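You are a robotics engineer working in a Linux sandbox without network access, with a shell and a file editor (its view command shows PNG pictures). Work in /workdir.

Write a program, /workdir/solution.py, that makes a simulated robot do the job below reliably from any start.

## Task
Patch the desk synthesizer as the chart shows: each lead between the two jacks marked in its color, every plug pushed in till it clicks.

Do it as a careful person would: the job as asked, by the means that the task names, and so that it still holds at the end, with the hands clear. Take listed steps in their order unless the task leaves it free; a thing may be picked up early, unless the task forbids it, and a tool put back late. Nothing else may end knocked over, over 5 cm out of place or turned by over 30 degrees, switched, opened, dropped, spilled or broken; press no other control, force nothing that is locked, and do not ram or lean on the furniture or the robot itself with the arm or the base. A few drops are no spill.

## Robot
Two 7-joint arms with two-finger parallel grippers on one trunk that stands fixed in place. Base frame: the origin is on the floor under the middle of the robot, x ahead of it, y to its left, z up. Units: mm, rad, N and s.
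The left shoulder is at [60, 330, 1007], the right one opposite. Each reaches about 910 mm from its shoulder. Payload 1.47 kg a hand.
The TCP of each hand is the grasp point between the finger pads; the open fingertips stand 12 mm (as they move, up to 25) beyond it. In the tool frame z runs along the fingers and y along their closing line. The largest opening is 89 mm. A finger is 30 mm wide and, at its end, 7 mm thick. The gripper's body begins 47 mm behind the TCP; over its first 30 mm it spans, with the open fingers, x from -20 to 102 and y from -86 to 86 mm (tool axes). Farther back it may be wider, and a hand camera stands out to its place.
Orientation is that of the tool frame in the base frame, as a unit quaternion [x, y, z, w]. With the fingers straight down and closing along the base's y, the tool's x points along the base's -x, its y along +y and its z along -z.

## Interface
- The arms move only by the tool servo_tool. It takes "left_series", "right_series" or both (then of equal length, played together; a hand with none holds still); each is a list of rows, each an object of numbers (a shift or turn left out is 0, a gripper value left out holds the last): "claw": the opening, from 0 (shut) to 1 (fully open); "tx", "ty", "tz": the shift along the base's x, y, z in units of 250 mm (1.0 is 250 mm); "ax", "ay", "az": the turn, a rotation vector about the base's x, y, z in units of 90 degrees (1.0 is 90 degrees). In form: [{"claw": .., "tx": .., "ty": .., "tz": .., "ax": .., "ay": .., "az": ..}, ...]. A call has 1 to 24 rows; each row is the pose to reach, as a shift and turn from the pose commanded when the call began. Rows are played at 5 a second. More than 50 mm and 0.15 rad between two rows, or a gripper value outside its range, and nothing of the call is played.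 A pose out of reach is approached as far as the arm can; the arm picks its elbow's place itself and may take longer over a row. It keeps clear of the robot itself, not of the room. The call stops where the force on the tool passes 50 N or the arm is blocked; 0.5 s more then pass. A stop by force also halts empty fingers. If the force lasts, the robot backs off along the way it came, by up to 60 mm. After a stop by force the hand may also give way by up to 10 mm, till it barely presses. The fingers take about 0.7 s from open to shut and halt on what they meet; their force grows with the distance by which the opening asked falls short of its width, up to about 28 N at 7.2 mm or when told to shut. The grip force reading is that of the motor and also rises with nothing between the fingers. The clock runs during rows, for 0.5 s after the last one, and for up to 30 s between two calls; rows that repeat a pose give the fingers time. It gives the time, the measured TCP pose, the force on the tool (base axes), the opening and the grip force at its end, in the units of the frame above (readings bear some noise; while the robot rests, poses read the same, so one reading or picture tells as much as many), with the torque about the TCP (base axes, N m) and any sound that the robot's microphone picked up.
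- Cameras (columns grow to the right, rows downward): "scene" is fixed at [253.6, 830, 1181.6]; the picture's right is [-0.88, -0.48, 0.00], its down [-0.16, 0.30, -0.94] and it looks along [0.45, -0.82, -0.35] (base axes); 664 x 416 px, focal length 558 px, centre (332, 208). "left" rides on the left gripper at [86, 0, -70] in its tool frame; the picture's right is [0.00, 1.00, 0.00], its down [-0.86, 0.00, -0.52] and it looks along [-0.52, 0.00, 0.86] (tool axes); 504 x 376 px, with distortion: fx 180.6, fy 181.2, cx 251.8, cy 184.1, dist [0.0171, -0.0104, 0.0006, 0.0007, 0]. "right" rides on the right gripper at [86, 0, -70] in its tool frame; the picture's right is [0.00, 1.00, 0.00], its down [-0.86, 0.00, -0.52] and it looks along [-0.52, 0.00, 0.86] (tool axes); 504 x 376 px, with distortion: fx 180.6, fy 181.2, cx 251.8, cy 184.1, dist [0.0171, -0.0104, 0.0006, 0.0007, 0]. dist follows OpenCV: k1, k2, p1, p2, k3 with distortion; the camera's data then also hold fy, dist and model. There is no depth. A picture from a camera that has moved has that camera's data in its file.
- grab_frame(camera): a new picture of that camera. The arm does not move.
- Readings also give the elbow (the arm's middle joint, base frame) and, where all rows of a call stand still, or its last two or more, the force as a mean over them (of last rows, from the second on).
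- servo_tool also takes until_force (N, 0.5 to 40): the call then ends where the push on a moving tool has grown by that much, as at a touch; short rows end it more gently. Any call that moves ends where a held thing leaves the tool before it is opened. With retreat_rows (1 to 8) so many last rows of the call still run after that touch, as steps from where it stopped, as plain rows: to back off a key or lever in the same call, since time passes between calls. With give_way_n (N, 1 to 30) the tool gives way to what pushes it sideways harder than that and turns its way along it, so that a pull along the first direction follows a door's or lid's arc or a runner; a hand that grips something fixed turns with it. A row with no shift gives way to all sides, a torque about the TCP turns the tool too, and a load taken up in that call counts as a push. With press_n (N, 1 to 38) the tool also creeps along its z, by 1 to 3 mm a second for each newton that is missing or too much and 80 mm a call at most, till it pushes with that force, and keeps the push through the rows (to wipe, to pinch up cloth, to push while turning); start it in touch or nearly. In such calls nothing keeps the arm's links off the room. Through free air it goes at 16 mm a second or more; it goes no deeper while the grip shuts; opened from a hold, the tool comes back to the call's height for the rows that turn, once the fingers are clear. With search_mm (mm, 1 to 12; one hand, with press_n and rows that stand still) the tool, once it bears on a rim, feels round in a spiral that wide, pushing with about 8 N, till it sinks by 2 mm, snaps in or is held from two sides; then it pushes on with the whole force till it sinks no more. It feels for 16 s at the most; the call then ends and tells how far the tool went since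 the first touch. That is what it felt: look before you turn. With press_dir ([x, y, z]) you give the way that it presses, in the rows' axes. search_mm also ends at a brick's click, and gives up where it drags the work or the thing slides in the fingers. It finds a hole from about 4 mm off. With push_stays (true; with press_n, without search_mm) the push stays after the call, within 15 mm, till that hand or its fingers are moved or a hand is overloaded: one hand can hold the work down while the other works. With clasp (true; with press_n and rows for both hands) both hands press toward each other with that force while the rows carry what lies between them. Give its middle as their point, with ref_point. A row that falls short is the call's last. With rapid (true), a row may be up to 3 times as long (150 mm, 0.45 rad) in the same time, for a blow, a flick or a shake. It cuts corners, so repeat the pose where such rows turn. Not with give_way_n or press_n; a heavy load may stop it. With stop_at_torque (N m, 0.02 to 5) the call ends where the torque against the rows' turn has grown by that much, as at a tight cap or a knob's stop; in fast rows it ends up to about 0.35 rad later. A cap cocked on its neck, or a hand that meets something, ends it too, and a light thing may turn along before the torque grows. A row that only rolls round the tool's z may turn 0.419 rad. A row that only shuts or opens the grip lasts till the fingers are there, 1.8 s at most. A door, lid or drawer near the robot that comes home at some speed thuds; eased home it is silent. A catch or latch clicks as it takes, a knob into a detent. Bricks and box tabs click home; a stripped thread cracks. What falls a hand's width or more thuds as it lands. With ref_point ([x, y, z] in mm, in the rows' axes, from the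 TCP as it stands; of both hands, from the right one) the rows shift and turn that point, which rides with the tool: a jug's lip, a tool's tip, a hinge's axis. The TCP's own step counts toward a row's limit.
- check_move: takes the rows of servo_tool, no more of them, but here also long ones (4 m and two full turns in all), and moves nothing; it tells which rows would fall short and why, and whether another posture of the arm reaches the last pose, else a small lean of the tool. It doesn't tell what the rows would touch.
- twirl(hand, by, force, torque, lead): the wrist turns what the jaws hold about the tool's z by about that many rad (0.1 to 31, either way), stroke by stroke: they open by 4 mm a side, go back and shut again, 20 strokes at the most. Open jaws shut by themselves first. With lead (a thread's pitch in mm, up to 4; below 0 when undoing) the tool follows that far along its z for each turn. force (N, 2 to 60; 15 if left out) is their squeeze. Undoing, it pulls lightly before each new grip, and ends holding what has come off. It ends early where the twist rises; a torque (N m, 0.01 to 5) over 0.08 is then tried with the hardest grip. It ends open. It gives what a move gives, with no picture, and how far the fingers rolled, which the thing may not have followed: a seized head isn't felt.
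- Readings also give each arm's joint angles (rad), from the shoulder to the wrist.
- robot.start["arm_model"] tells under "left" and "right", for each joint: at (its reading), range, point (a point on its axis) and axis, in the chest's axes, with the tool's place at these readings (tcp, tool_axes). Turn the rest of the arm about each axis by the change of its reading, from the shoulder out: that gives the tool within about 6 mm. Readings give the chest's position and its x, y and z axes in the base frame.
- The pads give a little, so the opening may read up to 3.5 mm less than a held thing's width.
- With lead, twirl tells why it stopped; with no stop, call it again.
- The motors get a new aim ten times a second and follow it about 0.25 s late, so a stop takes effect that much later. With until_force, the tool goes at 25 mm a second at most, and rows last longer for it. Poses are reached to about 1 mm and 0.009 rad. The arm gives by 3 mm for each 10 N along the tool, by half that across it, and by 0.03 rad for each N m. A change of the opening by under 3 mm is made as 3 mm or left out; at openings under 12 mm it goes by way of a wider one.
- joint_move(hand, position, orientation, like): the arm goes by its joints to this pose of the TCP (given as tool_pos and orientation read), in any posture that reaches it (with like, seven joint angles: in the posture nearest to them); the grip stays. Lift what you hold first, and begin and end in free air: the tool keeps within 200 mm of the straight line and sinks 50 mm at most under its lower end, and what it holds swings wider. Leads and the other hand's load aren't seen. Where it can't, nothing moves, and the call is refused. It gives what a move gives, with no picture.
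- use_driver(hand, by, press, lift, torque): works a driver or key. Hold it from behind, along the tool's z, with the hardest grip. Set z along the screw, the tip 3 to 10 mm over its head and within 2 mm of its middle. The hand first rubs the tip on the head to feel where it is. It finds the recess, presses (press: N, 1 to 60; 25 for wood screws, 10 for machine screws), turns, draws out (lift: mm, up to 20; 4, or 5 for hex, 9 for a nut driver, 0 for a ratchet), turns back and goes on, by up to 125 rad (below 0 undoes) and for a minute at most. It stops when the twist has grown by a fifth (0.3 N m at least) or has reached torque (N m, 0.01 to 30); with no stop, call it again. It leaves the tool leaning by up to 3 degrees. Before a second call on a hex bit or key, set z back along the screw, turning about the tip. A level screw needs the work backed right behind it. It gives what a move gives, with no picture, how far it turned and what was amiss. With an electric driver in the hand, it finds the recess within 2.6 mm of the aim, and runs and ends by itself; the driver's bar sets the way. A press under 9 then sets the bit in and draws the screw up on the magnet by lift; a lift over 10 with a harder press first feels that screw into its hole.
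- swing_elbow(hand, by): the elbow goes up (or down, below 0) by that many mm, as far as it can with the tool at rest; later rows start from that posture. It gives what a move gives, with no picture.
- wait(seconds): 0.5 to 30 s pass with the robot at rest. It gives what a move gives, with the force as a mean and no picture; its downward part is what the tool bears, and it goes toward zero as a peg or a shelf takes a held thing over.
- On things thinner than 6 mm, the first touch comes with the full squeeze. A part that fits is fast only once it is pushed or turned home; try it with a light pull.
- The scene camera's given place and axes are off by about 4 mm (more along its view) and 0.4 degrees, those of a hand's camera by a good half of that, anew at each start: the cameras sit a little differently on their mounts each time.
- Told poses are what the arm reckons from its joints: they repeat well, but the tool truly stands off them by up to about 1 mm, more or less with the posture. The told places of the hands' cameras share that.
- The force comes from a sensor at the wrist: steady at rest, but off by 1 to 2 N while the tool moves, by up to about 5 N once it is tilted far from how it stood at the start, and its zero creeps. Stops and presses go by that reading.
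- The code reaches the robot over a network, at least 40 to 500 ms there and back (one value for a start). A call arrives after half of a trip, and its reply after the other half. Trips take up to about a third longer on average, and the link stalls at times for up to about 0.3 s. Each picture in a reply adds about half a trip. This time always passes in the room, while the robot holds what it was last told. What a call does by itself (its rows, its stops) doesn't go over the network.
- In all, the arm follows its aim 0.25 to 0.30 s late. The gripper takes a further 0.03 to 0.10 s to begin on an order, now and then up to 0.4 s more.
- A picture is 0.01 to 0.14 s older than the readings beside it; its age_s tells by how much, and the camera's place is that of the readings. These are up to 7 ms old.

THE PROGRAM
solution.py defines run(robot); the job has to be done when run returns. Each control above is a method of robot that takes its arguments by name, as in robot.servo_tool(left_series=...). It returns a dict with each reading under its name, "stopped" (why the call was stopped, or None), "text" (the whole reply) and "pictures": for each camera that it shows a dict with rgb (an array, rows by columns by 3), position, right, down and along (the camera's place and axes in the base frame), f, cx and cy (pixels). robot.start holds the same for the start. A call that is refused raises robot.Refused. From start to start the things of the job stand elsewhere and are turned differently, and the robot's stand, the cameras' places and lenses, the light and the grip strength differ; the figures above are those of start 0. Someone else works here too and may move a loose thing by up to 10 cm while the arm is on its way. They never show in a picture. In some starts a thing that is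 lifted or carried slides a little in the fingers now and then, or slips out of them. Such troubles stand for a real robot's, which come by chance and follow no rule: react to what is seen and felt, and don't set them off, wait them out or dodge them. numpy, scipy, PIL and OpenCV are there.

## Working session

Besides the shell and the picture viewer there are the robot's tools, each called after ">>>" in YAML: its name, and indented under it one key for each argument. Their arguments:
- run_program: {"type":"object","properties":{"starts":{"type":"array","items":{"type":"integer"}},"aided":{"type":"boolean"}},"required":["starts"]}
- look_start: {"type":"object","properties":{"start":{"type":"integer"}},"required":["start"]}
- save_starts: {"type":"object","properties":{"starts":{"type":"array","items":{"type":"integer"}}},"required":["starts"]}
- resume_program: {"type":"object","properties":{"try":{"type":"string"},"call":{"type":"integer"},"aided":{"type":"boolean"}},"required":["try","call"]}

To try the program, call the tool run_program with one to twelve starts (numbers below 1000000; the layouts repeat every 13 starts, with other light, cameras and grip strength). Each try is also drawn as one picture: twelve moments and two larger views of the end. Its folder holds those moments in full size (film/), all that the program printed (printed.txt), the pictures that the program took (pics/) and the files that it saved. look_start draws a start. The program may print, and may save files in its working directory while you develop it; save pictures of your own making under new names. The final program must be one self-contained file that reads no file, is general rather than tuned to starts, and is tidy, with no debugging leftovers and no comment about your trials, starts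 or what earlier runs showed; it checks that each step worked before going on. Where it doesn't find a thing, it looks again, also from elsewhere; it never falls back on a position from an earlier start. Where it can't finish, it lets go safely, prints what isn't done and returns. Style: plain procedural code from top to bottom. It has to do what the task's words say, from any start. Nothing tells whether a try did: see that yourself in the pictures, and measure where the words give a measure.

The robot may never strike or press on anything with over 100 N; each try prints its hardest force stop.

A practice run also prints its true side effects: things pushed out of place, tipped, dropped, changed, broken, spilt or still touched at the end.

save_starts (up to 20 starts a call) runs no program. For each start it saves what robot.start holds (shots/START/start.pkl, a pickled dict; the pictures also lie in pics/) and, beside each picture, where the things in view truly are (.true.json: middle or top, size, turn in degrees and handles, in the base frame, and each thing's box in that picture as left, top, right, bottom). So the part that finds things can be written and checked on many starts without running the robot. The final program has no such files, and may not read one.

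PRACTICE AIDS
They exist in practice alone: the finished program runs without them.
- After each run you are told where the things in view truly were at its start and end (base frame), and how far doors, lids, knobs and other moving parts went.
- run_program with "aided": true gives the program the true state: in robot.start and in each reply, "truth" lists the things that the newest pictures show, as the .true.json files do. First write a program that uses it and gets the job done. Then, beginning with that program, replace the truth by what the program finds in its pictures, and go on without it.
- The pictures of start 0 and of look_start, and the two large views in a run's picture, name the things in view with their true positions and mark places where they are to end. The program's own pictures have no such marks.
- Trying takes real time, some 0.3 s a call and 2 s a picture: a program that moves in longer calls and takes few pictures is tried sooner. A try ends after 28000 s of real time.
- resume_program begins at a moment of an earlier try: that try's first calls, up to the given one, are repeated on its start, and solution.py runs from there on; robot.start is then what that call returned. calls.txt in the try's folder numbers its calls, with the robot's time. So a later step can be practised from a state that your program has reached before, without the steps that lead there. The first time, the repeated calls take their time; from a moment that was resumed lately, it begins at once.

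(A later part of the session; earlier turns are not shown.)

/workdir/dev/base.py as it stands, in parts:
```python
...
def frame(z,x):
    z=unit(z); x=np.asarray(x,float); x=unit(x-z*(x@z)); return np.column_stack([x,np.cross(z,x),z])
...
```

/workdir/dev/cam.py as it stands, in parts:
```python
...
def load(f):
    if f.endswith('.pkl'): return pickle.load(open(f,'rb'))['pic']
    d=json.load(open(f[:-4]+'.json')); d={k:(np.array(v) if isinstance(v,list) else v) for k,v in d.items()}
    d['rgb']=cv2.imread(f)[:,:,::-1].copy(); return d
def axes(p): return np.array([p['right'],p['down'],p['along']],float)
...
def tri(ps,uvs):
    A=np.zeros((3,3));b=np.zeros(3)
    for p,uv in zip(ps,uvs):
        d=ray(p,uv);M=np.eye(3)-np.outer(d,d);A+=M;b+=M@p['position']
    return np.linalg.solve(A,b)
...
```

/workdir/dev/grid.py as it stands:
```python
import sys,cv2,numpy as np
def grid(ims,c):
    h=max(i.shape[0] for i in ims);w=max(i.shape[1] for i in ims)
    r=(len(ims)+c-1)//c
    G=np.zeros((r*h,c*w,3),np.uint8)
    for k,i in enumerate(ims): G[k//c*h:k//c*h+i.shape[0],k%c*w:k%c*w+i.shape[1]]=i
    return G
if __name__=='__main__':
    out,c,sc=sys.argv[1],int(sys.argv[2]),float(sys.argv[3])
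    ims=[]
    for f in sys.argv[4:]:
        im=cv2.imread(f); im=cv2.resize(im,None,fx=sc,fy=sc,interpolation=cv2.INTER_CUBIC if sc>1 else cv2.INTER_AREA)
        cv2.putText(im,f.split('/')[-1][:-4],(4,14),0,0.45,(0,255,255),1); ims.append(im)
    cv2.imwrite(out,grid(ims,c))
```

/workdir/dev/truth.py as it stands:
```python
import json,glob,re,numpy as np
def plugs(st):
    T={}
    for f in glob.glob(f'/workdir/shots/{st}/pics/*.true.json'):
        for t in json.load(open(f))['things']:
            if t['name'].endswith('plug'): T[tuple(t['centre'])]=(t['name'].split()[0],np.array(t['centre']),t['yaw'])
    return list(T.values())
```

View /workdir/v/a.png

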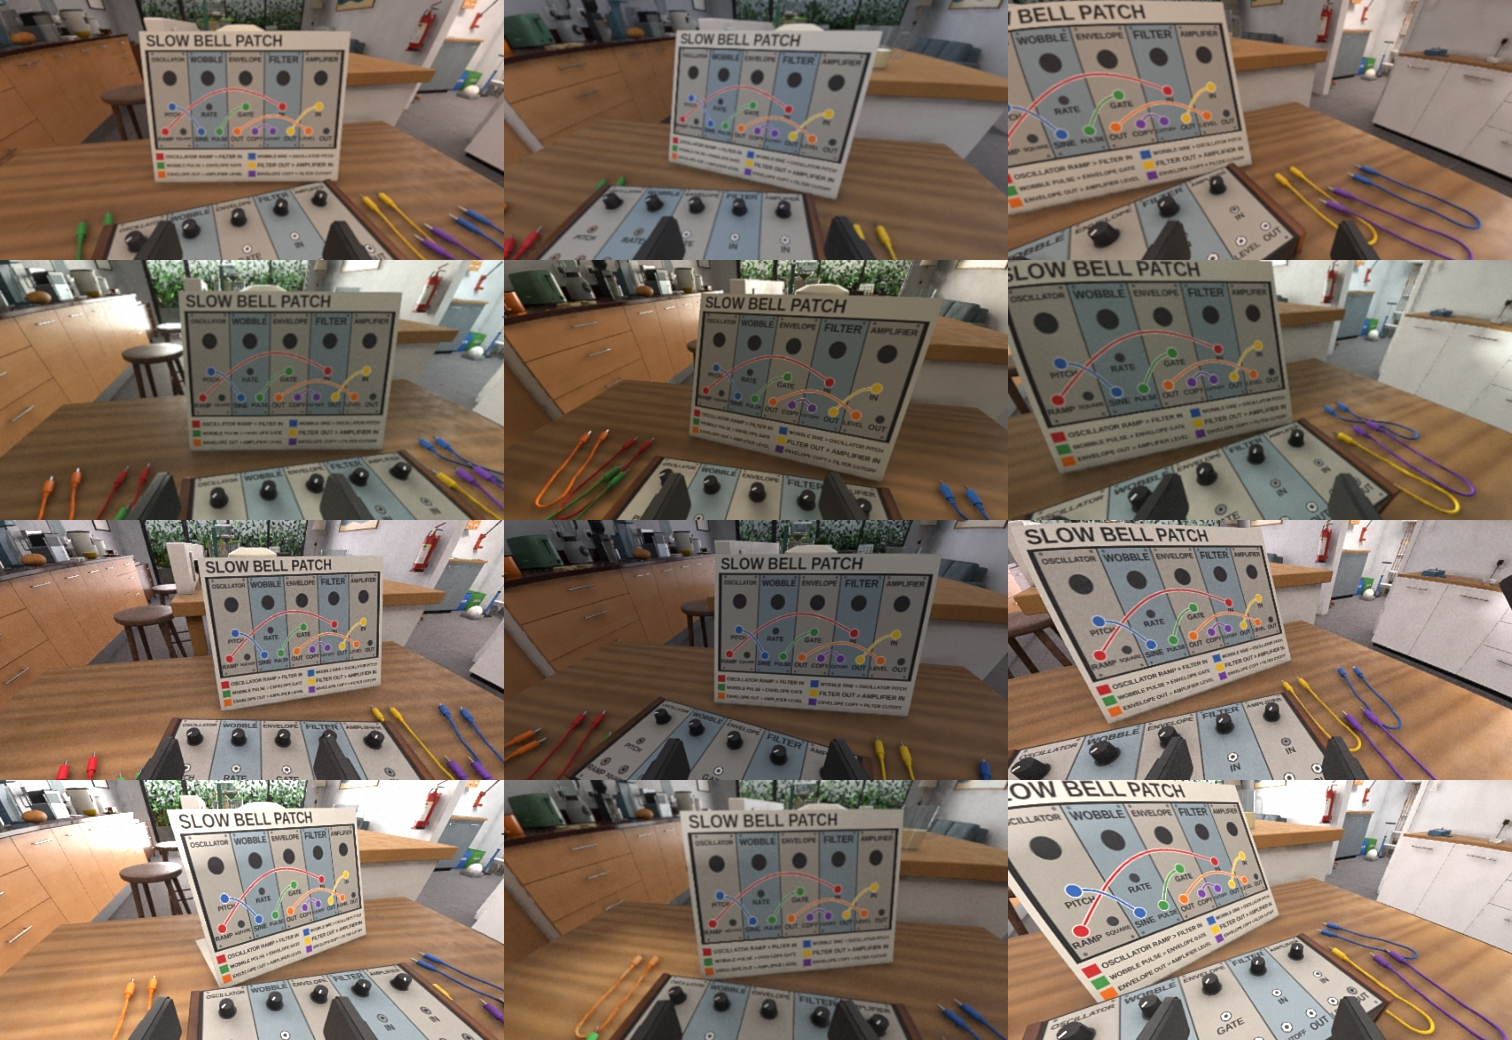

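```bash
mkdir -p /workdir/src; cd /workdir; cat > src/p0_head.py <<'E'
"""Patch the desk synthesizer as its chart shows.

The hand cameras find the panel and read the chart. Each lead is lifted by one plug, so that
the other plug hangs pin down, and both plugs are taken from the air, one by each hand. Each
hand then sets its plug over its jack and pushes it in till it clicks.
Lengths are in mm, forces in N and angles in rad, in the base frame.
"""
import itertools

import cv2
import numpy as np
from scipy.optimize import least_squares
from scipy.spatial.transform import Rotation
import pickle, time  #DBG

UP = np.array([0.0, 0.0, 1.0])
SIDE = {"left": 1, "right": -1}
OTHER = {"left": "right", "right": "left"}

# The panel, from its middle: to the right, to the back, up. Each module has a back jack and two front jacks.
MODULES = 68.0 * np.arange(-2, 3)
JACKS = np.array([(u + du, v, 0) for u in MODULES for du, v in ((0, -8.5), (-17, -52.5), (17, -52.5))])
SCREWS = np.array([(u + du, v, -0.6) for u in MODULES for du in (-27, 27) for v in (-78.5, 78.5)])
KNOBS = np.array([(u, 41, 0) for u in MODULES])
MARKS = np.vstack([JACKS, SCREWS])
TABLE_HEIGHT = 740.0
PANEL_RISE = 56.7
CHART_SCALE, CHART_LEAN, CHART_RISE = 1.0, np.radians(20), 147.0

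# A plug along its axis, from its middle: the end of its sleeve, both ends of its body and its pin's tip.
SLEEVE_END, BODY_BACK, BODY_FRONT, PIN_TIP = -25.5, -15.5, 10.5, 25.5
BODY_RADIUS = 6.0

# Hue (degrees) of each lead's colour, and how far from it the hue may lie.
HUES = {"red": (357, 13), "orange": (27, 15), "yellow": (56, 18), "green": (118, 35), "blue": (219, 20), "purple": (279, 25)}

state = {}


class Trouble(Exception):
    """A step did not work."""


def LOG(*a):  #DBG
    with open('log.txt', 'a') as f:  #DBG
        print('%6.1f' % state.get('reading', {}).get('time', 0), *[np.round(x, 2).tolist() if isinstance(x, (np.ndarray, float)) else x for x in a], file=f)  #DBG
#DBG
#DBG
# ---------------------------------------------------------------- geometry

def unit(vector):
    return vector / np.linalg.norm(vector, axis=-1, keepdims=True)


def heading(azimuth):
    return np.array([np.cos(azimuth), np.sin(azimuth), 0.0])


def turn(rotation_vector):
    return Rotation.from_rotvec(rotation_vector).as_matrix()


def tilted(azimuth, tilt):
    """Tool axes with the fingers leaning forward from straight down by tilt, the camera on top."""
    along = heading(azimuth) * np.sin(tilt) - UP * np.cos(tilt)
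    top = heading(azimuth) * np.cos(tilt) + UP * np.sin(tilt)
    return np.column_stack([top, np.cross(along, top), along])


def board_axes(azimuth, rise=0.0):
    """Rows: to the right, to the back and out of a board whose back is raised by the angle rise."""
    right = heading(azimuth - np.pi / 2)
    back = heading(azimuth) * np.cos(rise) + UP * np.sin(rise)
    return np.array([right, back, np.cross(right, back)])


def on_panel(panel, points):
    """Base coordinates of points on a panel that stands at (x, y, z, azimuth)."""
    return panel[:3] + np.asarray(points, float) @ board_axes(panel[3])


def on_chart(chart, points):
    """Base coordinates of panel points as drawn on a chart at (x, y, z, azimuth, lean)."""
    return chart[:3] + CHART_SCALE * points @ board_axes(chart[3], np.pi / 2 - chart[4])


def grid(*ranges):
    return np.stack(np.meshgrid(*ranges, indexing="ij"), -1).reshape(-1, len(ranges)).astype(float)


E
cat > src/p1_cam.py <<'E'
# ---------------------------------------------------------------- pictures

def remounted(view, error):
    """The view with its camera shifted and turned by a mounting error (six numbers, camera axes)."""
    return dict(view, position=view["position"] + error[:3] @ view["axes"], axes=turn(error[3:]) @ view["axes"])


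def project(view, points):
    seen = (points - view["position"]) @ view["axes"].T
    depth = np.maximum(seen[..., 2], 1e-3)
    x, y = seen[..., 0] / depth, seen[..., 1] / depth
    k1, k2, p1, p2, _ = view["dist"]
    r2 = np.minimum(x * x + y * y, 3.6)
    radial = 1 + k1 * r2 + k2 * r2 * r2
    column = view["cx"] + view["f"] * (x * radial + 2 * p1 * x * y + p2 * (r2 + 2 * x * x))
    row = view["cy"] + view["fy"] * (y * radial + 2 * p2 * x * y + p1 * (r2 + 2 * y * y))
    return np.stack([column, row], -1)


def rays(view, pixels):
    lens = np.array([[view["f"], 0, view["cx"]], [0, view["fy"], view["cy"]], [0, 0, 1]])
    flat = cv2.undistortPoints(pixels.reshape(-1, 1, 2).astype(float), lens, np.array(view["dist"], float))[:, 0]
    return unit(np.column_stack([flat, np.ones(len(flat))]) @ view["axes"])


def sample(image, view, points):
    """The image's values where the points show in the view, and 0 outside it."""
    pixels = np.clip(project(view, points), -9, 9999).astype(np.float32).reshape(-1, 2)
    padded = np.resize(pixels, (-(-len(pixels) // 1024), 1024, 2))
    values = cv2.remap(image, padded, None, cv2.INTER_LINEAR)
    return values.reshape(-1, *image.shape[2:])[:len(pixels)].reshape(*points.shape[:-1], *image.shape[2:])


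def colour_map(view, colour):
    """For each pixel, from 0 to 1, how well it matches a lead's colour."""
    hue, saturation, value = cv2.split(cv2.cvtColor(view["rgb"].astype(np.float32) / 255, cv2.COLOR_RGB2HSV))
    middle, width = HUES[colour]
    match = np.clip((width - abs((hue - middle + 180) % 360 - 180)) / 4 + 0.5, 0, 1) * np.clip(value / 0.08 - 1, 0, 1)
    if colour == "yellow":
        return match * np.clip((hue - 35) / 8, 0, 1) * np.clip((saturation - 0.18) / 0.1, 0, 1)
    if colour != "orange":
        return match * np.clip((saturation - (0.42 if colour == "red" else 0.22)) / 0.18, 0, 1)
    # Orange shares its hue with wood, but is brighter or more saturated than the wood around it.
    wood = match * (saturation > 0.28) * (saturation < 0.64) + np.float32(1e-6)

    def around(image):
        return (cv2.blur(image * wood, (71, 71)) + 0.05 * np.mean(image * wood)) / (cv2.blur(wood, (71, 71)) + 0.05 * wood.mean())

    brighter = np.log((value + 0.02) / (around(value) + 0.02))
    excess = np.clip(brighter - 0.1, 0, 0.2) / 0.25 + np.clip(saturation - around(saturation) - 0.07, 0, 1) / 0.15
    return match * np.clip(excess + np.clip(brighter, -1, 0), 0, 1) * np.clip((saturation - 0.28) / 0.1, 0, 1)


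E
cat > src/p2_panel.py <<'E'
# ---------------------------------------------------------------- the panel and the chart

def design_score(view, middles, axes):
    """How well the panel's design, with its blue and grey stripes and dark knobs, shows at each of the middles."""
    logs = cv2.GaussianBlur(np.log(view["rgb"].astype(np.float32) + 10), (0, 0), 1.0)
    blueness, lightness = logs[..., 2] - logs[..., 0], logs.mean(2)

    def at(image, points):
        return sample(image, view, middles[:, None] + points @ axes)

    borders = grid(MODULES[:4] + 34, [-68, -30, 10, 45], [0])
    steps = (at(blueness, borders + [7, 0, 0]) - at(blueness, borders - [7, 0, 0])) * np.repeat([1, -1, 1, -1], 4)
    dark = np.minimum(at(lightness, KNOBS + [22, 0, 0]), at(lightness, KNOBS - [22, 0, 0])) - at(lightness, KNOBS + [0, 3, 0])
    return np.clip(steps / 0.2, -1, 1).mean(1) + np.clip(dark / 0.7, -0.3, 1).mean(1)


def search_design(view, middles, axes_at):
    """The middle and azimuth at which the design shows best, or None."""
    best, best_score = None, 1.2
    for azimuth in np.radians(np.arange(-40, 41, 4)):
        scores = design_score(view, middles, axes_at(azimuth))
        if scores.max() > best_score:
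            best, best_score = np.append(middles[scores.argmax()], azimuth), scores.max()
    LOG('design', best, float(best_score))  #DBG
    return best


def hole_map(view, panel, step=0.5):
    """The panel seen from straight above, with high values at small dark spots; also its points."""
    across, back = np.arange(-190, 190, step), np.arange(-105, 105, step)
    points = on_panel(panel, grid(across, back, [0])).reshape(len(across), len(back), 3)
    light = np.log(sample(view["rgb"].astype(np.float32).mean(2), view, points) + 15)
    light = cv2.GaussianBlur(light, (0, 0), 0.7 / step)
    ring = [np.roll(light, np.round(3.3 / step * heading(angle)[:2]).astype(int), (0, 1)) for angle in np.arange(12) * np.pi / 6]
    return np.min(ring, 0) - light, light, points


def find_holes(view, panel):
    """The places, at the panel's height, of the small dark spots in a view: jacks, screws and some strays."""
    depth, light, points = hole_map(view, panel)
    peaks = (depth == cv2.dilate(depth, np.ones((9, 9)))) & (depth > 0.15)
    holes = []
    for i, j in np.argwhere(peaks[5:-5, 5:-5]):
        window = np.s_[i:i + 11, j:j + 11]
        level = np.exp(light[i + 5, j + 5]) * (0.3 + 0.7 * np.exp(depth[i + 5, j + 5]))
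        weight = np.clip(level - np.exp(light[window]), 0, None) * (np.hypot(*np.ogrid[-5:6, -5:6]) < 4.5)
        holes.append(np.tensordot(weight, points[window], 2) / weight.sum())
    return np.array(holes).reshape(-1, 3)


def match_marks(view, panel, reach):
    """The jacks and screws that show within reach of where they are expected: their numbers and pixels."""
    holes = find_holes(view, panel)
    if not len(holes):
        return np.zeros(0, int), np.zeros((0, 2))
    flat = (holes - panel[:3]) @ board_axes(panel[3])[:2].T
    best, best_votes = None, -1
    for spin, scale in itertools.product(np.linspace(-1, 1, 9) * reach / 200, 1 + np.linspace(-1, 1, 5) * reach / 300):
        gaps = flat - scale * (MARKS @ turn(spin * UP))[:, None, :2]
        for shift in gaps[np.linalg.norm(gaps, axis=2) < reach]:
            misses = np.linalg.norm(gaps - shift, axis=2)
            votes = np.clip(1 - (misses.min(1) / 2.5) ** 2, 0, 1).sum()
            if votes > best_votes:
                best, best_votes = misses, votes
    if best is None:
        return np.zeros(0, int), np.zeros((0, 2))
    numbers = np.flatnonzero(best.min(1) < 2.5)
    return numbers, project(view, holes[best.argmin(1)[numbers]])


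def fit_panel(views, panel, reach, play):
    """Fit the panel's place and both cameras' mounting errors to the marks in the views.

    play scales how far the cameras may sit from where the views have them.
    Gives the panel, the errors by hand and the count of marks that agree."""
    matches = [match_marks(view, panel, reach) for view in views]
    spread = play * np.array([2, 2, 3, 0.005, 0.005, 0.005] * 2)

    def misses(x):
        errors = {"left": x[4:10], "right": x[10:]}
        return np.vstack([project(remounted(view, errors[view["hand"]]), on_panel(x[:4], MARKS[numbers])) - pixels
                          for view, (numbers, pixels) in zip(views, matches)])

    def residuals(x):
        return np.r_[misses(x).ravel() / 0.5, x[4:] / spread, (x[:4] - panel) / [20, 20, 5 * play ** 2, 0.1]]

    x = least_squares(residuals, np.r_[panel, np.zeros(12)], loss="soft_l1", x_scale=np.r_[1, 1, 1, 0.01, spread]).x
    LOG('panel', x[:3], np.degrees(x[3]), x[4:7], np.degrees(x[7:10]), x[10:13], np.degrees(x[13:]), [len(n) for n, _ in matches], float(np.median(np.linalg.norm(misses(x), axis=1))) if len(misses(x)) else 0)  #DBG
    return x[:4], {"left": x[4:10], "right": x[10:]}, int(np.sum(np.linalg.norm(misses(x), axis=1) < 1.5))


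def search_panel(view):
    middles = grid(np.arange(560, 880, 5), np.arange(-260, 261, 5), [TABLE_HEIGHT + PANEL_RISE])
    return search_design(view, middles, board_axes)


def read_chart(view, table):
    """The two jacks marked in each colour, and the chart's place; None where it can't be read."""
    middles = grid(np.arange(800, 1150, 7), np.arange(-300, 301, 6), [table + CHART_RISE])
    found = search_design(view, middles, lambda azimuth: CHART_SCALE * board_axes(azimuth, np.pi / 2 - CHART_LEAN))
    if found is None:
        return None
    maps = np.dstack([dot_map(view, colour) for colour in HUES])
    disc = np.array([4 * heading(angle) for angle in np.arange(6) * np.pi / 3] + [np.zeros(3)])
    best, best_score = None, -1
    for change in grid(np.arange(-12, 13, 4), np.arange(-6, 7, 3), np.arange(-9, 10, 3), np.radians([-4, -2, 0, 2, 4])):
        chart = np.append(found + change, CHART_LEAN)
        marks = sample(maps, view, on_chart(chart, JACKS[:, None] + disc)).mean(1)
        score = np.sort(marks, 0)[-2:].sum()
        if score > best_score:
            best, best_score = (chart, marks), score
    chart, marks = best
    order = np.argsort(-marks, 0)
    ranked = np.take_along_axis(marks, order, 0)
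    LOG('chart', chart, ranked[:3])  #DBG
    if np.any(ranked[1] < ranked[2] + 0.25) or len(set(order[:2].ravel())) < 2 * len(HUES):
        return None
    return {colour: sorted(order[:2, k], key=lambda jack: JACKS[jack, 0]) for k, colour in enumerate(HUES)}, chart


def dot_map(view, colour):
    """For each pixel, how well it matches a colour as printed on the chart."""
    hue, saturation, _ = cv2.split(cv2.cvtColor(view["rgb"].astype(np.float32) / 255, cv2.COLOR_RGB2HSV))
    gaps = np.array([abs((hue - middle + 180) % 360 - 180) for middle in (358, 24, 49, 125, 217, 275)])
    return (gaps.argmin(0) == list(HUES).index(colour)) * np.clip((saturation - 0.22) / 0.2, 0, 1)


E
cat > dev/lib.py <<'E'
import glob,pickle,sys,os
import numpy as np,cv2
sys.path.insert(0,'/workdir/dev')
from grid import grid as mosaic
src=''.join(open(f).read() for f in sorted(glob.glob('/workdir/src/p*.py')))
exec(compile(src,'/tmp/src_all.py','exec')); open('/tmp/src_all.py','w').write(src)
np.set_printoptions(precision=2,suppress=True,linewidth=220)
def LOG(*a): print(*[np.round(x,2).tolist() if isinstance(x,(np.ndarray,float)) else x for x in a])
def sv(st,name):
    p=pickle.load(open(f'/workdir/sv/{st}/{name}.pkl','rb'))['pic']
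    return dict(p,axes=np.array([p['right'],p['down'],p['along']],float),position=np.array(p['position'],float),hand=name[:-1])
def ld(f): return pickle.load(open(f,'rb'))
E
cat > dev/t1.py <<'E'
exec(open('/workdir/dev/lib.py').read())
from cam import tri
L,R=sv(1,'left5'),sv(1,'right5')
a=[(170,78),(245,78),(321,77),(165,131),(326,131),(172,106),(319,106)]; b=[(189,73),(253,77),(331,82),(179,119),(324,145),(187,98),(324,114)]
X=np.array([tri([L,R],[u,v]) for u,v in zip(a,b)]); print(X)
print(np.linalg.norm(X[0]-X[2])/272,np.linalg.norm(X[3]-X[4])/306,(X[0]+X[2])/2-(X[3]+X[4])/2,(X[5]+X[6])/2-(X[3]+X[4])/2)
E
python dev/t1.py
```

```text
[[1032.29  157.52  935.73]
 [1012.06    5.44  935.28]
 [ 974.39 -144.53  938.52]
 [ 993.15  188.99  842.44]
 [ 910.48 -147.98  849.39]
 [1009.2   163.59  888.42]
 [ 952.22 -142.33  889.18]]
1.1307807067158904 1.1341019698787957 [ 51.52 -14.01  91.21] [28.89 -9.87 42.89]
```

```bash
cd /workdir; sed -i 's/^CHART_SCALE, CHART_LEAN, CHART_RISE = .*/CHART_SCALE, CHART_LEAN, CHART_RISE = 1.12, np.radians(22), 155.0/' src/p0_head.py; cat > dev/t1.py <<'E'
exec(open('/workdir/dev/lib.py').read())
import time
for st in range(13):
    V=[sv(st,n) for n in('left3','left2','right2','right3','left4','right4','left5','right5')]
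    t=time.time(); pan=search_panel(V[0]); t1=time.time()
    pan,err,n=fit_panel(V[:1]+V[3:4],pan,10,1.0)
    pan,err,n=fit_panel(V,pan,8,1.0); t2=time.time()
    V=[remounted(v,err[v['hand']]) for v in V]
    r=[read_chart(v,740) for v in V[-2:]]
    print('==',st,n,[x and {k[0]:tuple(map(int,j)) for k,j in x[0].items()} for x in r][0],r[0] is not None and r[1] is not None and r[0][0]==r[1][0],round(t1-t,1),round(t2-t1,1),round(time.time()-t2,1))
    if r[0]:
        obs=[]
        for v in V[-4:]:
            for c,js in r[0][0].items():
                m=dot_map(v,c).astype(np.float32); m=cv2.GaussianBlur(m,(0,0),1.5)
                for j in js:
                    uv=project(v,on_chart(r[0][1],JACKS[j])).round().astype(int)
                    if 9<uv[0]<494 and 9<uv[1]<300:
                        w=m[uv[1]-6:uv[1]+7,uv[0]-6:uv[0]+7]; w=np.clip(w-0.7*w.max(),0,1); y,x=np.mgrid[-6:7,-6:7]
                        if w.sum()>0: obs.append((v,j,uv+np.array([(w*x).sum(),(w*y).sum()])/w.sum()))
        s=least_squares(lambda x:np.concatenate([project(v,x[:3]+x[5]*JACKS[j]@board_axes(x[3],np.pi/2-x[4]))-uv for v,j,uv in obs]),np.r_[r[0][1],1.12],loss='cauchy',x_scale=[1,1,1,.01,.01,.01])
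        print('   FIT',s.x[:3],np.degrees(s.x[3:5]),s.x[5].round(3),np.median(abs(s.fun)).round(2))
E
python dev/t1.py 2>&1 | cut -c1-230 | grep -v '^chart' | awk '!/^panel/ || (++n%2==0)'
```

```text
design [705.0, -45.0, 796.7, -0.21] 1.96
panel [711.36, -51.75, 796.24] -10.31 [2.47, -1.68, 2.74] [-0.39, -0.4, -0.05] [1.16, 0.81, 4.06] [0.12, -0.04, -0.33] [25, 16, 20, 18, 16, 12, 20, 13] 0.23
design [954.0, -78.0, 895.0, 0.07] 1.91
design [947.0, -78.0, 895.0, 0.07] 1.97
== 0 140 {'r': (1, 9), 'o': (7, 13), 'y': (11, 12), 'g': (5, 6), 'b': (0, 4), 'p': (8, 10)} True 1.0 1.4 1.8
   FIT [958.86 -79.32 893.08] [ 1.95 29.92] 1.15 0.34
design [715.0, 55.0, 796.7, 0.14] 1.83
panel [721.28, 52.62, 797.09] 6.23 [-0.2, -2.38, 4.04] [0.08, -0.07, 0.15] [1.58, -0.25, 3.64] [0.31, -0.06, -0.16] [15, 18, 13, 15, 9, 13, 13, 16] 0.19
design [989.0, 12.0, 895.0, -0.14] 1.92
design [989.0, 6.0, 895.0, -0.14] 1.86
== 1 112 {'r': (1, 9), 'o': (7, 13), 'y': (11, 12), 'g': (5, 6), 'b': (0, 4), 'p': (8, 10)} True 0.7 1.0 1.9
   FIT [995.34   8.21 892.37] [-9.42 29.62] 1.155 0.2
design [690.0, -110.0, 796.7, -0.07] 1.93
panel [687.2, -112.92, 796.44] -1.51 [1.19, 0.51, -1.33] [-0.1, 0.09, 0.02] [0.06, -0.84, 1.0] [0.05, 0.12, 0.3] [19, 7, 15, 16, 14, 6, 12, 8] 0.24
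design [919.0, -66.0, 895.0, 0.21] 1.89
design [919.0, -72.0, 895.0, 0.21] 1.94
== 2 95 {'r': (1, 9), 'o': (7, 13), 'y': (11, 12), 'g': (5, 6), 'b': (0, 4), 'p': (8, 10)} True 0.8 1.1 1.9
   FIT [932.05 -69.52 892.42] [ 8.08 29.87] 1.149 0.2
design [675.0, 55.0, 796.7, -0.07] 1.84
panel [680.45, 53.32, 796.46] -3.56 [0.8, 1.33, -1.95] [0.19, 0.17, -0.24] [0.65, -1.01, 2.33] [0.21, -0.02, 0.08] [19, 16, 11, 23, 7, 11, 6, 11] 0.21
design [912.0, 84.0, 895.0, -0.14] 1.98
design [884.0, 72.0, 895.0, -0.28] 1.73
== 3 103 {'r': (1, 9), 'o': (7, 13), 'y': (11, 12), 'g': (5, 6), 'b': (0, 4), 'p': (8, 10)} True 0.8 2.0 1.9
   FIT [917.58  83.09 892.54] [-9.44 29.77] 1.151 0.26
design [685.0, -50.0, 796.7, 0.0] 1.99
panel [686.97, -47.25, 796.63] -0.2 [1.59, 2.79, 3.06] [-0.09, 0.06, 0.08] [0.98, 0.99, -7.18] [0.15, 0.1, 0.11] [18, 10, 16, 19, 11, 8, 12, 5] 0.18
design [933.0, -66.0, 895.0, -0.07] 1.92
design [940.0, -66.0, 895.0, -0.14] 1.9
== 4 99 {'r': (1, 9), 'o': (7, 13), 'y': (11, 12), 'g': (5, 6), 'b': (0, 4), 'p': (8, 10)} True 0.7 1.0 2.0
   FIT [944.75 -69.87 893.22] [-8.73 29.42] 1.149 0.2
design [730.0, -100.0, 796.7, -0.14] 1.98
panel [736.59, -97.88, 796.65] -9.0 [-3.18, 0.52, 2.7] [-0.11, 0.14, 0.09] [1.89, -0.04, -2.25] [-0.03, 0.01, -0.25] [24, 13, 22, 18, 18, 8, 16, 13] 0.21
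design [1003.0, -54.0, 895.0, 0.07] 1.93
design [1003.0, -54.0, 895.0, 0.07] 1.96
== 5 132 {'r': (1, 9), 'o': (7, 13), 'y': (11, 12), 'g': (5, 6), 'b': (0, 4), 'p': (8, 10)} True 0.8 1.0 1.8
   FIT [1008.25  -54.37  893.36] [ 2.92 29.95] 1.147 0.11
design [700.0, 5.0, 796.7, -0.21] 1.88
panel [706.57, -0.19, 796.18] -11.02 [1.95, -0.51, -5.23] [0.12, -0.17, -0.06] [0.79, -1.15, -2.51] [-0.1, 0.48, 0.09] [22, 22, 19, 22, 11, 13, 16, 14] 0.36
design [975.0, -114.0, 895.0, 0.07] 1.88
design [975.0, -114.0, 895.0, 0.07] 1.95
== 6 138 {'r': (1, 9), 'o': (7, 13), 'y': (11, 12), 'g': (5, 6), 'b': (0, 4), 'p': (8, 10)} True 0.6 1.4 2.1
   FIT [ 985.38 -117.49  892.02] [ 4.24 30.35] 1.15 0.16
design [685.0, 5.0, 796.7, 0.07] 1.87
panel [694.61, 4.48, 796.61] 1.9 [-1.12, -0.47, 1.32] [-0.07, 0.18, -0.22] [0.55, -1.65, 0.59] [-0.19, -0.12, -0.13] [19, 17, 19, 20, 12, 12, 12, 14] 0.22
design [982.0, -48.0, 895.0, -0.14] 1.95
design [982.0, -54.0, 895.0, -0.07] 1.92
== 7 125 {'r': (1, 9), 'o': (7, 13), 'y': (11, 12), 'g': (5, 6), 'b': (0, 4), 'p': (8, 10)} True 1.1 2.4 1.8
   FIT [990.84 -51.79 892.43] [-8.16 30.4 ] 1.149 0.21
design [665.0, -100.0, 796.7, -0.14] 1.96
panel [671.07, -101.9, 796.81] -8.04 [0.73, -1.14, -0.67] [0.11, 0.08, 0.25] [-1.23, -0.11, 4.67] [0.09, 0.09, 0.06] [17, 7, 18, 15, 12, 5, 9, 7] 0.18
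design [1003.0, -96.0, 895.0, 0.0] 1.9
design [1003.0, -96.0, 895.0, 0.0] 1.94
== 8 89 {'r': (1, 9), 'o': (7, 13), 'y': (11, 12), 'g': (5, 6), 'b': (0, 4), 'p': (8, 10)} True 0.8 1.4 1.9
   FIT [1015.48 -100.78  891.64] [-1.31 30.66] 1.155 0.12
design [695.0, -60.0, 796.7, 0.0] 1.94
panel [702.0, -59.28, 796.12] 0.0 [-0.15, 1.12, 6.88] [0.03, -0.1, -0.08] [-0.07, -0.64, 9.16] [0.03, -0.09, 0.01] [23, 12, 17, 16, 16, 7, 18, 13] 0.22
design [961.0, -84.0, 895.0, 0.35] 1.83
design [961.0, -90.0, 895.0, 0.35] 1.91
== 9 122 {'r': (1, 9), 'o': (7, 13), 'y': (11, 12), 'g': (5, 6), 'b': (0, 4), 'p': (8, 10)} True 0.7 1.3 1.9
   FIT [972.91 -87.53 893.04] [17.86 30.43] 1.153 0.24
design [670.0, 5.0, 796.7, 0.0] 1.92
panel [666.71, 5.15, 796.42] -1.43 [1.29, -0.28, -0.12] [0.16, -0.15, 0.23] [-2.01, 1.02, -2.23] [0.12, -0.04, -0.15] [21, 15, 13, 21, 7, 8, 6, 7] 0.2
design [933.0, -66.0, 895.0, -0.28] 1.95
design [933.0, -66.0, 895.0, -0.28] 1.94
== 10 98 {'r': (1, 9), 'o': (7, 13), 'y': (11, 12), 'g': (5, 6), 'b': (0, 4), 'p': (8, 10)} True 0.8 1.4 1.9
   FIT [938.84 -67.05 892.9 ] [-16.86  30.08] 1.149 0.09
design [655.0, -100.0, 796.7, 0.07] 1.92
panel [664.78, -104.8, 796.45] 3.24 [1.12, 1.42, -2.57] [-0.08, -0.0, -0.14] [0.97, 1.29, -1.38] [0.11, 0.08, -0.17] [23, 6, 13, 14, 12, 2, 9, 3] 0.14
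design [982.0, 18.0, 895.0, -0.21] 1.94
design [947.0, 12.0, 895.0, -0.35] 1.79
== 11 81 {'r': (1, 9), 'o': (7, 13), 'y': (11, 12), 'g': (5, 6), 'b': (0, 4), 'p': (8, 10)} True 0.7 1.2 1.9
   FIT [987.13  14.85 892.02] [-12.06  29.53] 1.148 0.21
design [715.0, -90.0, 796.7, 0.0] 1.97
panel [720.83, -93.21, 796.71] -1.28 [1.69, 1.2, 2.44] [0.11, -0.22, -0.25] [2.23, 0.41, 0.11] [0.41, 0.0, -0.24] [17, 11, 21, 15, 15, 8, 13, 15] 0.2
design [961.0, -186.0, 895.0, 0.28] 1.63
design [947.0, -186.0, 895.0, 0.35] 1.88
== 12 115 {'r': (1, 9), 'o': (7, 13), 'y': (11, 12), 'g': (5, 6), 'b': (0, 4), 'p': (8, 10)} True 0.7 1.1 1.8
   FIT [ 966.23 -190.43  893.16] [15.5  30.24] 1.152 0.4
```

```bash
cd /workdir; sed -i 's/^CHART_SCALE, CHART_LEAN, CHART_RISE = .*/CHART_SCALE, CHART_LEAN, CHART_RISE = 1.15, np.radians(30), 152.5/' src/p0_head.py
sed -i 's/at(lightness, KNOBS + \[0, 3, 0\])/at(lightness, KNOBS + [0, 3, knob_height])/; s/def design_score(view, middles, axes):/def design_score(view, middles, axes, knob_height):/; s/def search_design(view, middles, axes_at):/def search_design(view, middles, axes_at, knob_height):/; s/design_score(view, middles, axes_at(azimuth))/design_score(view, middles, axes_at(azimuth), knob_height)/; s/search_design(view, middles, board_axes)/search_design(view, middles, board_axes, 10)/; s/np.pi \/ 2 - CHART_LEAN))$/np.pi \/ 2 - CHART_LEAN), 0)/; s/\[2, 2, 3, 0.005/[2, 2, 4, 0.005/; s/KNOBS + \[0, 3, knob_height\]/KNOBS + [0, 0, knob_height]/' src/p2_panel.py
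cat > src/p3_plug.py <<'E'
# ---------------------------------------------------------------- plugs

def plug_scores(views, maps, middles, axis):
    """How well a plug with this axis shows at each of the middles: body and cable coloured, flanks and front not."""
    body = [(s, t) for s in (-12, -5, 1, 7) for t in (-3.5, 0, 3.5)]
    flanks = [(s, t) for s in (-12, -3, 7) for t in (-9.5, 9.5)]
    front, neck, tail = [(19, -3), (19, 3), (25, 0)], [(-25, -7), (-25, 7)], [(-22, 0), (-28, 0), (-34, 0)]
    parts = ((body, 0.8), (flanks, -0.6), (front, -0.4), (neck, -0.25), (tail, 0.2))
    spots = np.vstack([part for part, _ in parts])
    weights = np.concatenate([np.full(len(part), weight / len(part)) for part, weight in parts])
    scores = []
    for view, image in zip(views, maps):
        sideways = unit(np.cross(axis, middles - view["position"]))
        scores.append(sample(image, view, middles[:, None] + spots[:, :1] * axis + spots[:, 1:] * sideways[:, None]) @ weights)
    return (np.mean(scores, 0) + np.min(scores, 0)) / 2


def find_plugs(views, colour, middles, axes):
    """The plugs of a colour that show in all views at one of the middles, best first, each as (middle, axis, score)."""
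    maps = [colour_map(view, colour) for view in views]
    for view, image in zip(views, maps):
        if len(middles):
            middles = middles[sample(cv2.blur(image, (4, 4)), view, middles) > 0.55]
    if not len(middles):
        return []
    middles = middles[::1 + len(middles) // 6000]
    scores = np.array([plug_scores(views, maps, middles, axis) for axis in axes])
    plugs = []
    while len(plugs) < 2 and scores.max() > 0.45:
        i, j = np.unravel_index(scores.argmax(), scores.shape)
        plugs.append((middles[j], axes[i], scores[i, j]))
        scores[:, np.linalg.norm(middles - middles[j], axis=1) < 22] = 0
    return plugs


def rod_cover(view, directions, middle, axis, start, end, radius, softness):
    """How far, from 0 to 1, each ray of a camera is covered by a rod along the axis."""
    offset = view["position"] - middle
    cosine = directions @ axis
    sine = np.sqrt(np.maximum(1 - cosine ** 2, 1e-4))
    miss = abs(np.cross(directions, axis) @ offset) / sine
    nearest = (offset @ axis - cosine * (directions @ offset)) / sine ** 2
    bulge = np.sqrt(np.maximum(radius ** 2 - miss ** 2, 0.25)) * abs(cosine)
    edges = np.array([radius - miss, (nearest - start) * sine + bulge, (end - nearest) * sine + bulge])
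    return np.prod(0.5 + 0.5 * np.tanh(edges / softness), 0)


def pixels_around(view, points, margin):
    """The picture's pixels that lie within a margin of the points' outline."""
    mask = np.zeros(view["rgb"].shape[:2], np.uint8)
    outline = cv2.convexHull(np.clip(project(view, points), -999, 999).round().astype(np.int32))
    cv2.fillConvexPoly(mask, outline, 1)
    cv2.polylines(mask, [outline], True, 1, 2 * int(margin))
    return np.argwhere(mask)[:, ::-1]


def fit_plug(views, colour, middle, axis, height=None):
    """Fit a plug's outline to the views. With a height, the plug lies level at it. Gives middle, axis and misfit."""
    patches = []
    for view in views:
        pixel_size = np.linalg.norm(middle - view["position"]) / view["f"]
        pixels = pixels_around(view, middle + np.outer([-18, 12], axis), 12 / pixel_size)
        if len(pixels):
            patches.append((view, rays(view, pixels), colour_map(view, colour)[pixels[:, 1], pixels[:, 0]], pixel_size))
    free = np.ones(3) if height is None else np.array([1.0, 1.0, 0.0])

    def pose(x):
        return middle + x[:3] * free, unit(axis + x[3:6] * free / 30)

    def residuals(x):
        errors = []
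        for view, directions, seen, pixel_size in patches:
            rods = ((BODY_BACK - x[6], BODY_FRONT + x[6], BODY_RADIUS + x[6]), (SLEEVE_END, 0, 3.4 + x[6]), (-45, 0, 2 + x[6]))
            cover = np.max([rod_cover(view, directions, *pose(x), *rod, pixel_size) for rod in rods], 0)
            errors.append((cover - seen) * pixel_size)
        return np.concatenate(errors + [x * 0.05])

    x = least_squares(residuals, np.zeros(7), loss="soft_l1", f_scale=0.3, diff_step=None, max_nfev=30).x
    return *pose(x), np.sum(residuals(x) ** 2) / (312 * len(patches))


LEVEL_AXES = np.array([heading(angle) for angle in np.radians(np.arange(0, 360, 10))])
HANGING_AXES = unit(grid(np.arange(-0.75, 0.8, 0.25), np.arange(-0.75, 0.8, 0.25), [-1]))


def lying_plugs(view, colour, table):
    """The plugs of a colour that lie on the table in a view, each as (middle, axis)."""
    height = table + BODY_RADIUS
    middles = grid(np.arange(470, 1000, 2), np.arange(-720, 721, 2), [height])
    found = find_plugs([view], colour, middles, LEVEL_AXES)
    LOG('lying', colour, [(m.round().tolist(), round(float(s), 2)) for m, a, s in found])  #DBG
    return [fit_plug([view], colour, middle, axis, height) for middle, axis, _ in found]


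E
cat > dev/t2.py <<'E'
exec(open('/workdir/dev/lib.py').read())
import time
from truth import plugs
cal={}
if os.path.exists('v/cal.pkl'): cal=ld('v/cal.pkl')
L0=LOG
def LOG(*a): pass
for st in range(13):
    if st not in cal:
        V=[sv(st,n) for n in('left3','left2','right2','right3','left4','right4','left5','right5')]
        pan=search_panel(V[0]); pan,err,n=fit_panel(V[:1]+V[3:4],pan,10,1.0); pan,err,n=fit_panel(V,pan,8,1.0); cal[st]=(pan,err)
    pan,err=cal[st]; T=plugs(st); t=time.time(); out=[]
    for h,cols in(('left',('red','green','orange')),('right',('yellow','blue','purple'))):
        v=remounted(sv(st,h+'0'),err[h])
        for c in HUES:
            P=lying_plugs(v,c,740)
            s=c[0]+':'
            for m,a,e in P:
                tr=[x for x in T if x[0]==c and np.linalg.norm(x[1]-m)<15]
                s+=' (%.1f,%.0f°,%.2f)'%(np.linalg.norm((tr[0][1]-m)[:2]),(np.degrees(np.arctan2(a[1],a[0]))-tr[0][2]-90+180)%360-180,e) if tr else ' [%d,%d,%.2f]'%(m[0],m[1],e)
            if P or c in cols: out.append(s)
    print(st,' '.join(out),round(time.time()-t,1))
pickle.dump(cal,open('v/cal.pkl','wb'))
E
python dev/t2.py
```

```text
0 r: (2.5,-0°,0.08) (3.7,0°,0.09) o: (2.2,-1°,0.05) (0.7,2°,0.08) y: [926,-155,0.09] [920,-132,0.15] g: (2.5,-1°,0.16) (3.2,-1°,0.13) b: [950,-172,0.45] p: [892,-114,0.31] r: [948,197,0.23] o: [886,141,0.16] [900,173,0.10] y: (2.6,-1°,0.09) [723,-281,0.08] g: [914,154,0.47] b: [815,-316,0.09] (2.5,-1°,0.10) p: (1.7,-3°,0.10) (1.5,1°,0.09) 1.7
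1 r: (0.9,180°,0.08) (0.9,179°,0.07) o: (0.8,-1°,0.05) (0.3,0°,0.04) y: [957,-21,0.04] [732,294,0.44] g: (2.2,-0°,0.14) (1.3,-1°,0.14) b: [981,-35,0.39] p: [929,0,0.17] o: [680,-97,0.19] y: (1.3,-1°,0.06) (1.1,-0°,0.06) b: (0.7,-1°,0.07) (1.1,-1°,0.07) p: [711,-281,0.06] [695,-245,0.07] 1.7
2 r: (0.5,-0°,0.08) (0.2,-1°,0.11) o: (0.6,0°,0.06) (0.8,1°,0.05) y: [895,-143,0.12] [886,-114,0.09] g: (0.6,-0°,0.15) (0.5,0°,0.17) b: [1005,-107,0.12] [921,-160,0.36] p: [870,-112,0.26] r: [888,194,0.14] o: [845,135,0.25] [587,-319,0.33] y: (1.1,-1°,0.04) (0.4,1°,0.03) g: [1014,127,0.10] [861,151,0.16] b: (1.6,-0°,0.10) (2.2,1°,0.13) p: [662,-452,0.12] [661,-391,0.10] 1.9
3 r: (1.5,1°,0.08) (1.2,0°,0.08) o: (0.6,-3°,0.07) (1.5,0°,0.08) y: [872,57,0.09] [976,-153,0.17] g: (1.0,-1°,0.08) (0.9,-1°,0.09) b: [912,31,0.25] p: [991,-99,0.25] [1010,-49,0.12] o: [961,62,0.13] [972,72,0.07] y: (1.6,1°,0.09) (1.0,-0°,0.09) b: (0.7,1°,0.13) (1.4,1°,0.09) p: [721,-306,0.07] [711,-267,0.08] 1.6
4 r: (0.4,0°,0.08) (1.5,-1°,0.10) o: (0.9,-1°,0.06) (0.3,-1°,0.06) y: [904,-117,0.44] g: (1.2,3°,0.12) (2.2,2°,0.11) b: [937,-157,0.21] p: [877,-97,0.31] r: [971,212,0.24] o: [909,142,0.09] [703,-321,0.37] y: [726,-276,0.03] (3.0,0°,0.04) g: [938,180,0.38] [944,188,0.15] b: (1.9,1°,0.08) (1.6,1°,0.08) p: [735,-402,0.11] (1.6,-0°,0.09) 1.6
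5 r: (1.8,-180°,0.06) (1.6,-177°,0.08) o: (1.7,1°,0.05) (1.2,-1°,0.05) y: [976,-111,0.15] [967,-90,0.17] g: (1.7,1°,0.13) (1.1,1°,0.12) b: [1028,-164,0.10] p: [945,-86,0.38] r: [1012,225,0.09] o: [938,146,0.15] [940,171,0.08] y: (1.9,3°,0.10) (1.5,-0°,0.05) g: [967,182,0.19] b: (2.1,0°,0.12) (1.6,-0°,0.10) p: [760,-381,0.07] [770,-342,0.06] 2.2
6 r: (1.0,1°,0.09) (1.0,-0°,0.08) o: (1.0,1°,0.06) (1.8,1°,0.06) y: [948,-172,0.19] [958,-198,0.14] g: (0.9,179°,0.13) (1.2,179°,0.12) b: [988,-227,0.12] p: [922,-156,0.34] r: [974,150,0.37] o: [904,79,0.15] [595,-152,0.06] y: (1.1,-2°,0.08) (1.7,-0°,0.12) g: [933,117,0.17] b: (1.5,1°,0.10) (1.4,1°,0.09) p: [678,-287,0.10] [669,-326,0.11] 2.1
7 r: (1.0,-0°,0.09) (0.8,-0°,0.10) o: (1.3,-0°,0.05) (0.8,0°,0.04) y: [955,-103,0.07] [788,226,0.52] g: (1.6,-0°,0.14) (1.0,-0°,0.16) b: [990,-133,0.19] [972,-109,0.18] p: [926,-76,0.19] o: [953,158,0.17] [965,177,0.09] y: (0.3,-0°,0.07) (0.6,-1°,0.06) g: [987,198,0.31] b: (0.1,-1°,0.09) (0.6,-1°,0.12) p: [766,-309,0.09] [766,-349,0.08] 1.6
8 r: (2.4,5°,0.12) (1.3,-1°,0.19) o: (2.7,0°,0.05) (2.8,0°,0.07) y: [987,-174,0.12] [977,-146,0.15] g: (0.9,1°,0.19) (1.2,-0°,0.15) p: [951,-132,0.37] r: (7.2,19°,0.14) (14.5,-0°,0.14) o: [950,101,0.10] [965,120,0.08] y: (1.0,0°,0.06) (0.7,-0°,0.06) g: [986,138,0.46] b: (1.2,-0°,0.15) (1.4,1°,0.14) p: [809,-421,0.10] [810,-462,0.17] 2.0
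9 r: (2.2,0°,0.10) (1.8,0°,0.07) o: (5.8,7°,0.21) [852,59,0.26] y: [950,-180,0.18] [941,-157,0.13] g: (2.4,-0°,0.15) (1.9,0°,0.13) b: [976,-200,0.30] p: [916,-145,0.28] r: [892,141,0.30] [906,173,0.11] o: [851,85,0.08] [628,-239,0.12] y: (3.7,-1°,0.06) (3.0,1°,0.07) g: [873,126,0.12] b: (2.8,-0°,0.11) (3.5,0°,0.09) p: [689,-412,0.09] [694,-372,0.08] 1.4
10 r: (1.5,0°,0.08) (1.9,1°,0.10) o: (0.9,0°,0.08) (1.4,-0°,0.06) y: [908,-108,0.09] g: (1.8,0°,0.12) (1.0,-1°,0.09) b: [929,-138,0.19] [925,-116,0.17] p: [873,-68,0.15] r: [998,227,0.13] o: [975,-131,0.35] [935,160,0.26] y: (1.0,0°,0.07) (1.9,-0°,0.06) g: [961,183,0.24] b: (1.3,-0°,0.13) (1.0,0°,0.11) p: [713,-365,0.07] [717,-325,0.07] 1.4
11 r: (0.6,1°,0.09) (1.0,1°,0.08) o: (1.7,-1°,0.06) (0.9,-1°,0.05) y: [959,-24,0.07] g: (1.0,-0°,0.21) (0.9,-0°,0.16) b: [969,-23,0.22] [997,-67,0.09] p: [919,-3,0.21] y: (1.4,-1°,0.06) (1.1,-1°,0.07) g: (13.0,100°,0.30) b: (0.8,1°,0.15) (1.0,1°,0.12) p: [737,-472,0.12] [729,-475,0.30] 1.4
12 r: (2.0,0°,0.11) (2.7,-0°,0.10) o: (2.3,1°,0.04) (2.2,1°,0.04) g: (3.9,-1°,0.20) (3.5,-1°,0.15) r: [1018,105,0.17] [902,33,0.12] o: [852,-11,0.41] y: (2.5,0°,0.05) (2.6,0°,0.05) g: [871,13,0.22] b: (1.8,-1°,0.13) (2.5,0°,0.38) p: [764,-442,0.12] [787,-474,0.16] 1.3
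```

```bash
cd /workdir; cat >> dev/lib.py <<'E'
def draw_plug(im,v,m,a,col=(255,255,255),sc=1):
    n=unit(np.cross(a,m-v['position']))
    P=np.array([m+s*a+t*n for s,t in((-15.5,-6),(10.5,-6),(10.5,0),(25.5,0),(10.5,0),(10.5,6),(-15.5,6))])
    cv2.polylines(im,[(((project(v,P)+0.5)*sc-0.5)*16).astype(np.int32)],True,col,1,cv2.LINE_AA,4)
E
cat > dev/t3.py <<'E'
exec(open('/workdir/dev/lib.py').read())
cal=ld('v/cal.pkl')
def LOG(*a): pass
ims=[]
for st,h,c in((9,'left','orange'),(0,'left','orange'),(1,'left','red'),(6,'left','green'),(11,'right','purple'),(12,'right','purple')):
    v=remounted(sv(st,h+'0'),cal[st][1][h]); sc=2
    im=cv2.resize(v['rgb'][:,:,::-1],None,fx=sc,fy=sc,interpolation=cv2.INTER_CUBIC)
    m2=cv2.resize(cv2.cvtColor((colour_map(v,c)*255).astype(np.uint8),cv2.COLOR_GRAY2BGR),None,fx=sc,fy=sc)
    for m,a,e in lying_plugs(v,c,740): draw_plug(m2,v,m,a,(0,0,255),sc)
    ims+= [im[100:500,300:760],m2[100:500,300:760]]
cv2.imwrite('v/a.png',mosaic(ims,4))
from truth import plugs
for st in(0,9,12,8):
  for k in(0,1):
    for h,cs in(('left',('red','green')),('right',('yellow','blue'))):
      v=remounted(sv(st,h+str(k)),cal[st][1][h])
      print(st,k,h,[(m-x[1])[:2].round(1).tolist() for c in cs for m,a,e in lying_plugs(v,c,740) for x in plugs(st) if x[0]==c and np.linalg.norm(x[1]-m)<8])
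E
python dev/t3.py
```

```text
0 0 left [[0.8, -2.4], [1.5, -3.4], [1.1, -2.3], [1.9, -2.6]]
0 0 right [[0.1, -2.6], [0.0, -2.5]]
0 1 left [[0.6, -2.1], [0.4, -2.5], [0.7, -1.2], [0.8, -1.7]]
0 1 right [[1.5, -2.7], [0.0, -2.5]]
9 0 left [[0.5, 2.1], [0.6, 1.7], [1.5, 1.8], [1.2, 1.4]]
9 0 right [[3.2, 1.8], [2.2, 2.0], [2.2, 1.7], [2.7, 2.2]]
9 1 left [[1.2, 2.5], [1.1, 2.5], [1.2, 2.9]]
9 1 right [[2.9, 1.3], [2.1, 1.3], [2.6, 1.1], [2.5, 1.2]]
12 0 left [[1.2, -1.6], [2.3, -1.5], [2.1, -3.3], [1.7, -3.0]]
12 0 right [[0.9, -2.3], [1.3, -2.3], [-0.2, -1.8], [0.8, -2.4]]
12 1 left [[0.4, -0.8], [1.8, -2.8], [1.5, -3.0]]
12 1 right [[0.8, -1.8], [1.0, -2.0], [-0.6, -2.4], [0.2, -2.1]]
8 0 left [[-2.3, 0.2], [-1.1, -0.6], [-0.7, -0.5], [-1.2, -0.2]]
8 0 right [[-0.8, -0.6], [-0.7, 0.1], [-1.2, 0.1], [-1.3, 0.5]]
8 1 left [[-2.0, 0.2], [-1.3, 0.4], [-1.6, 0.3], [-1.2, 0.2]]
8 1 right [[-0.7, 0.4], [-0.4, -0.4], [-0.4, 0.1], [-0.1, -1.0]]
```

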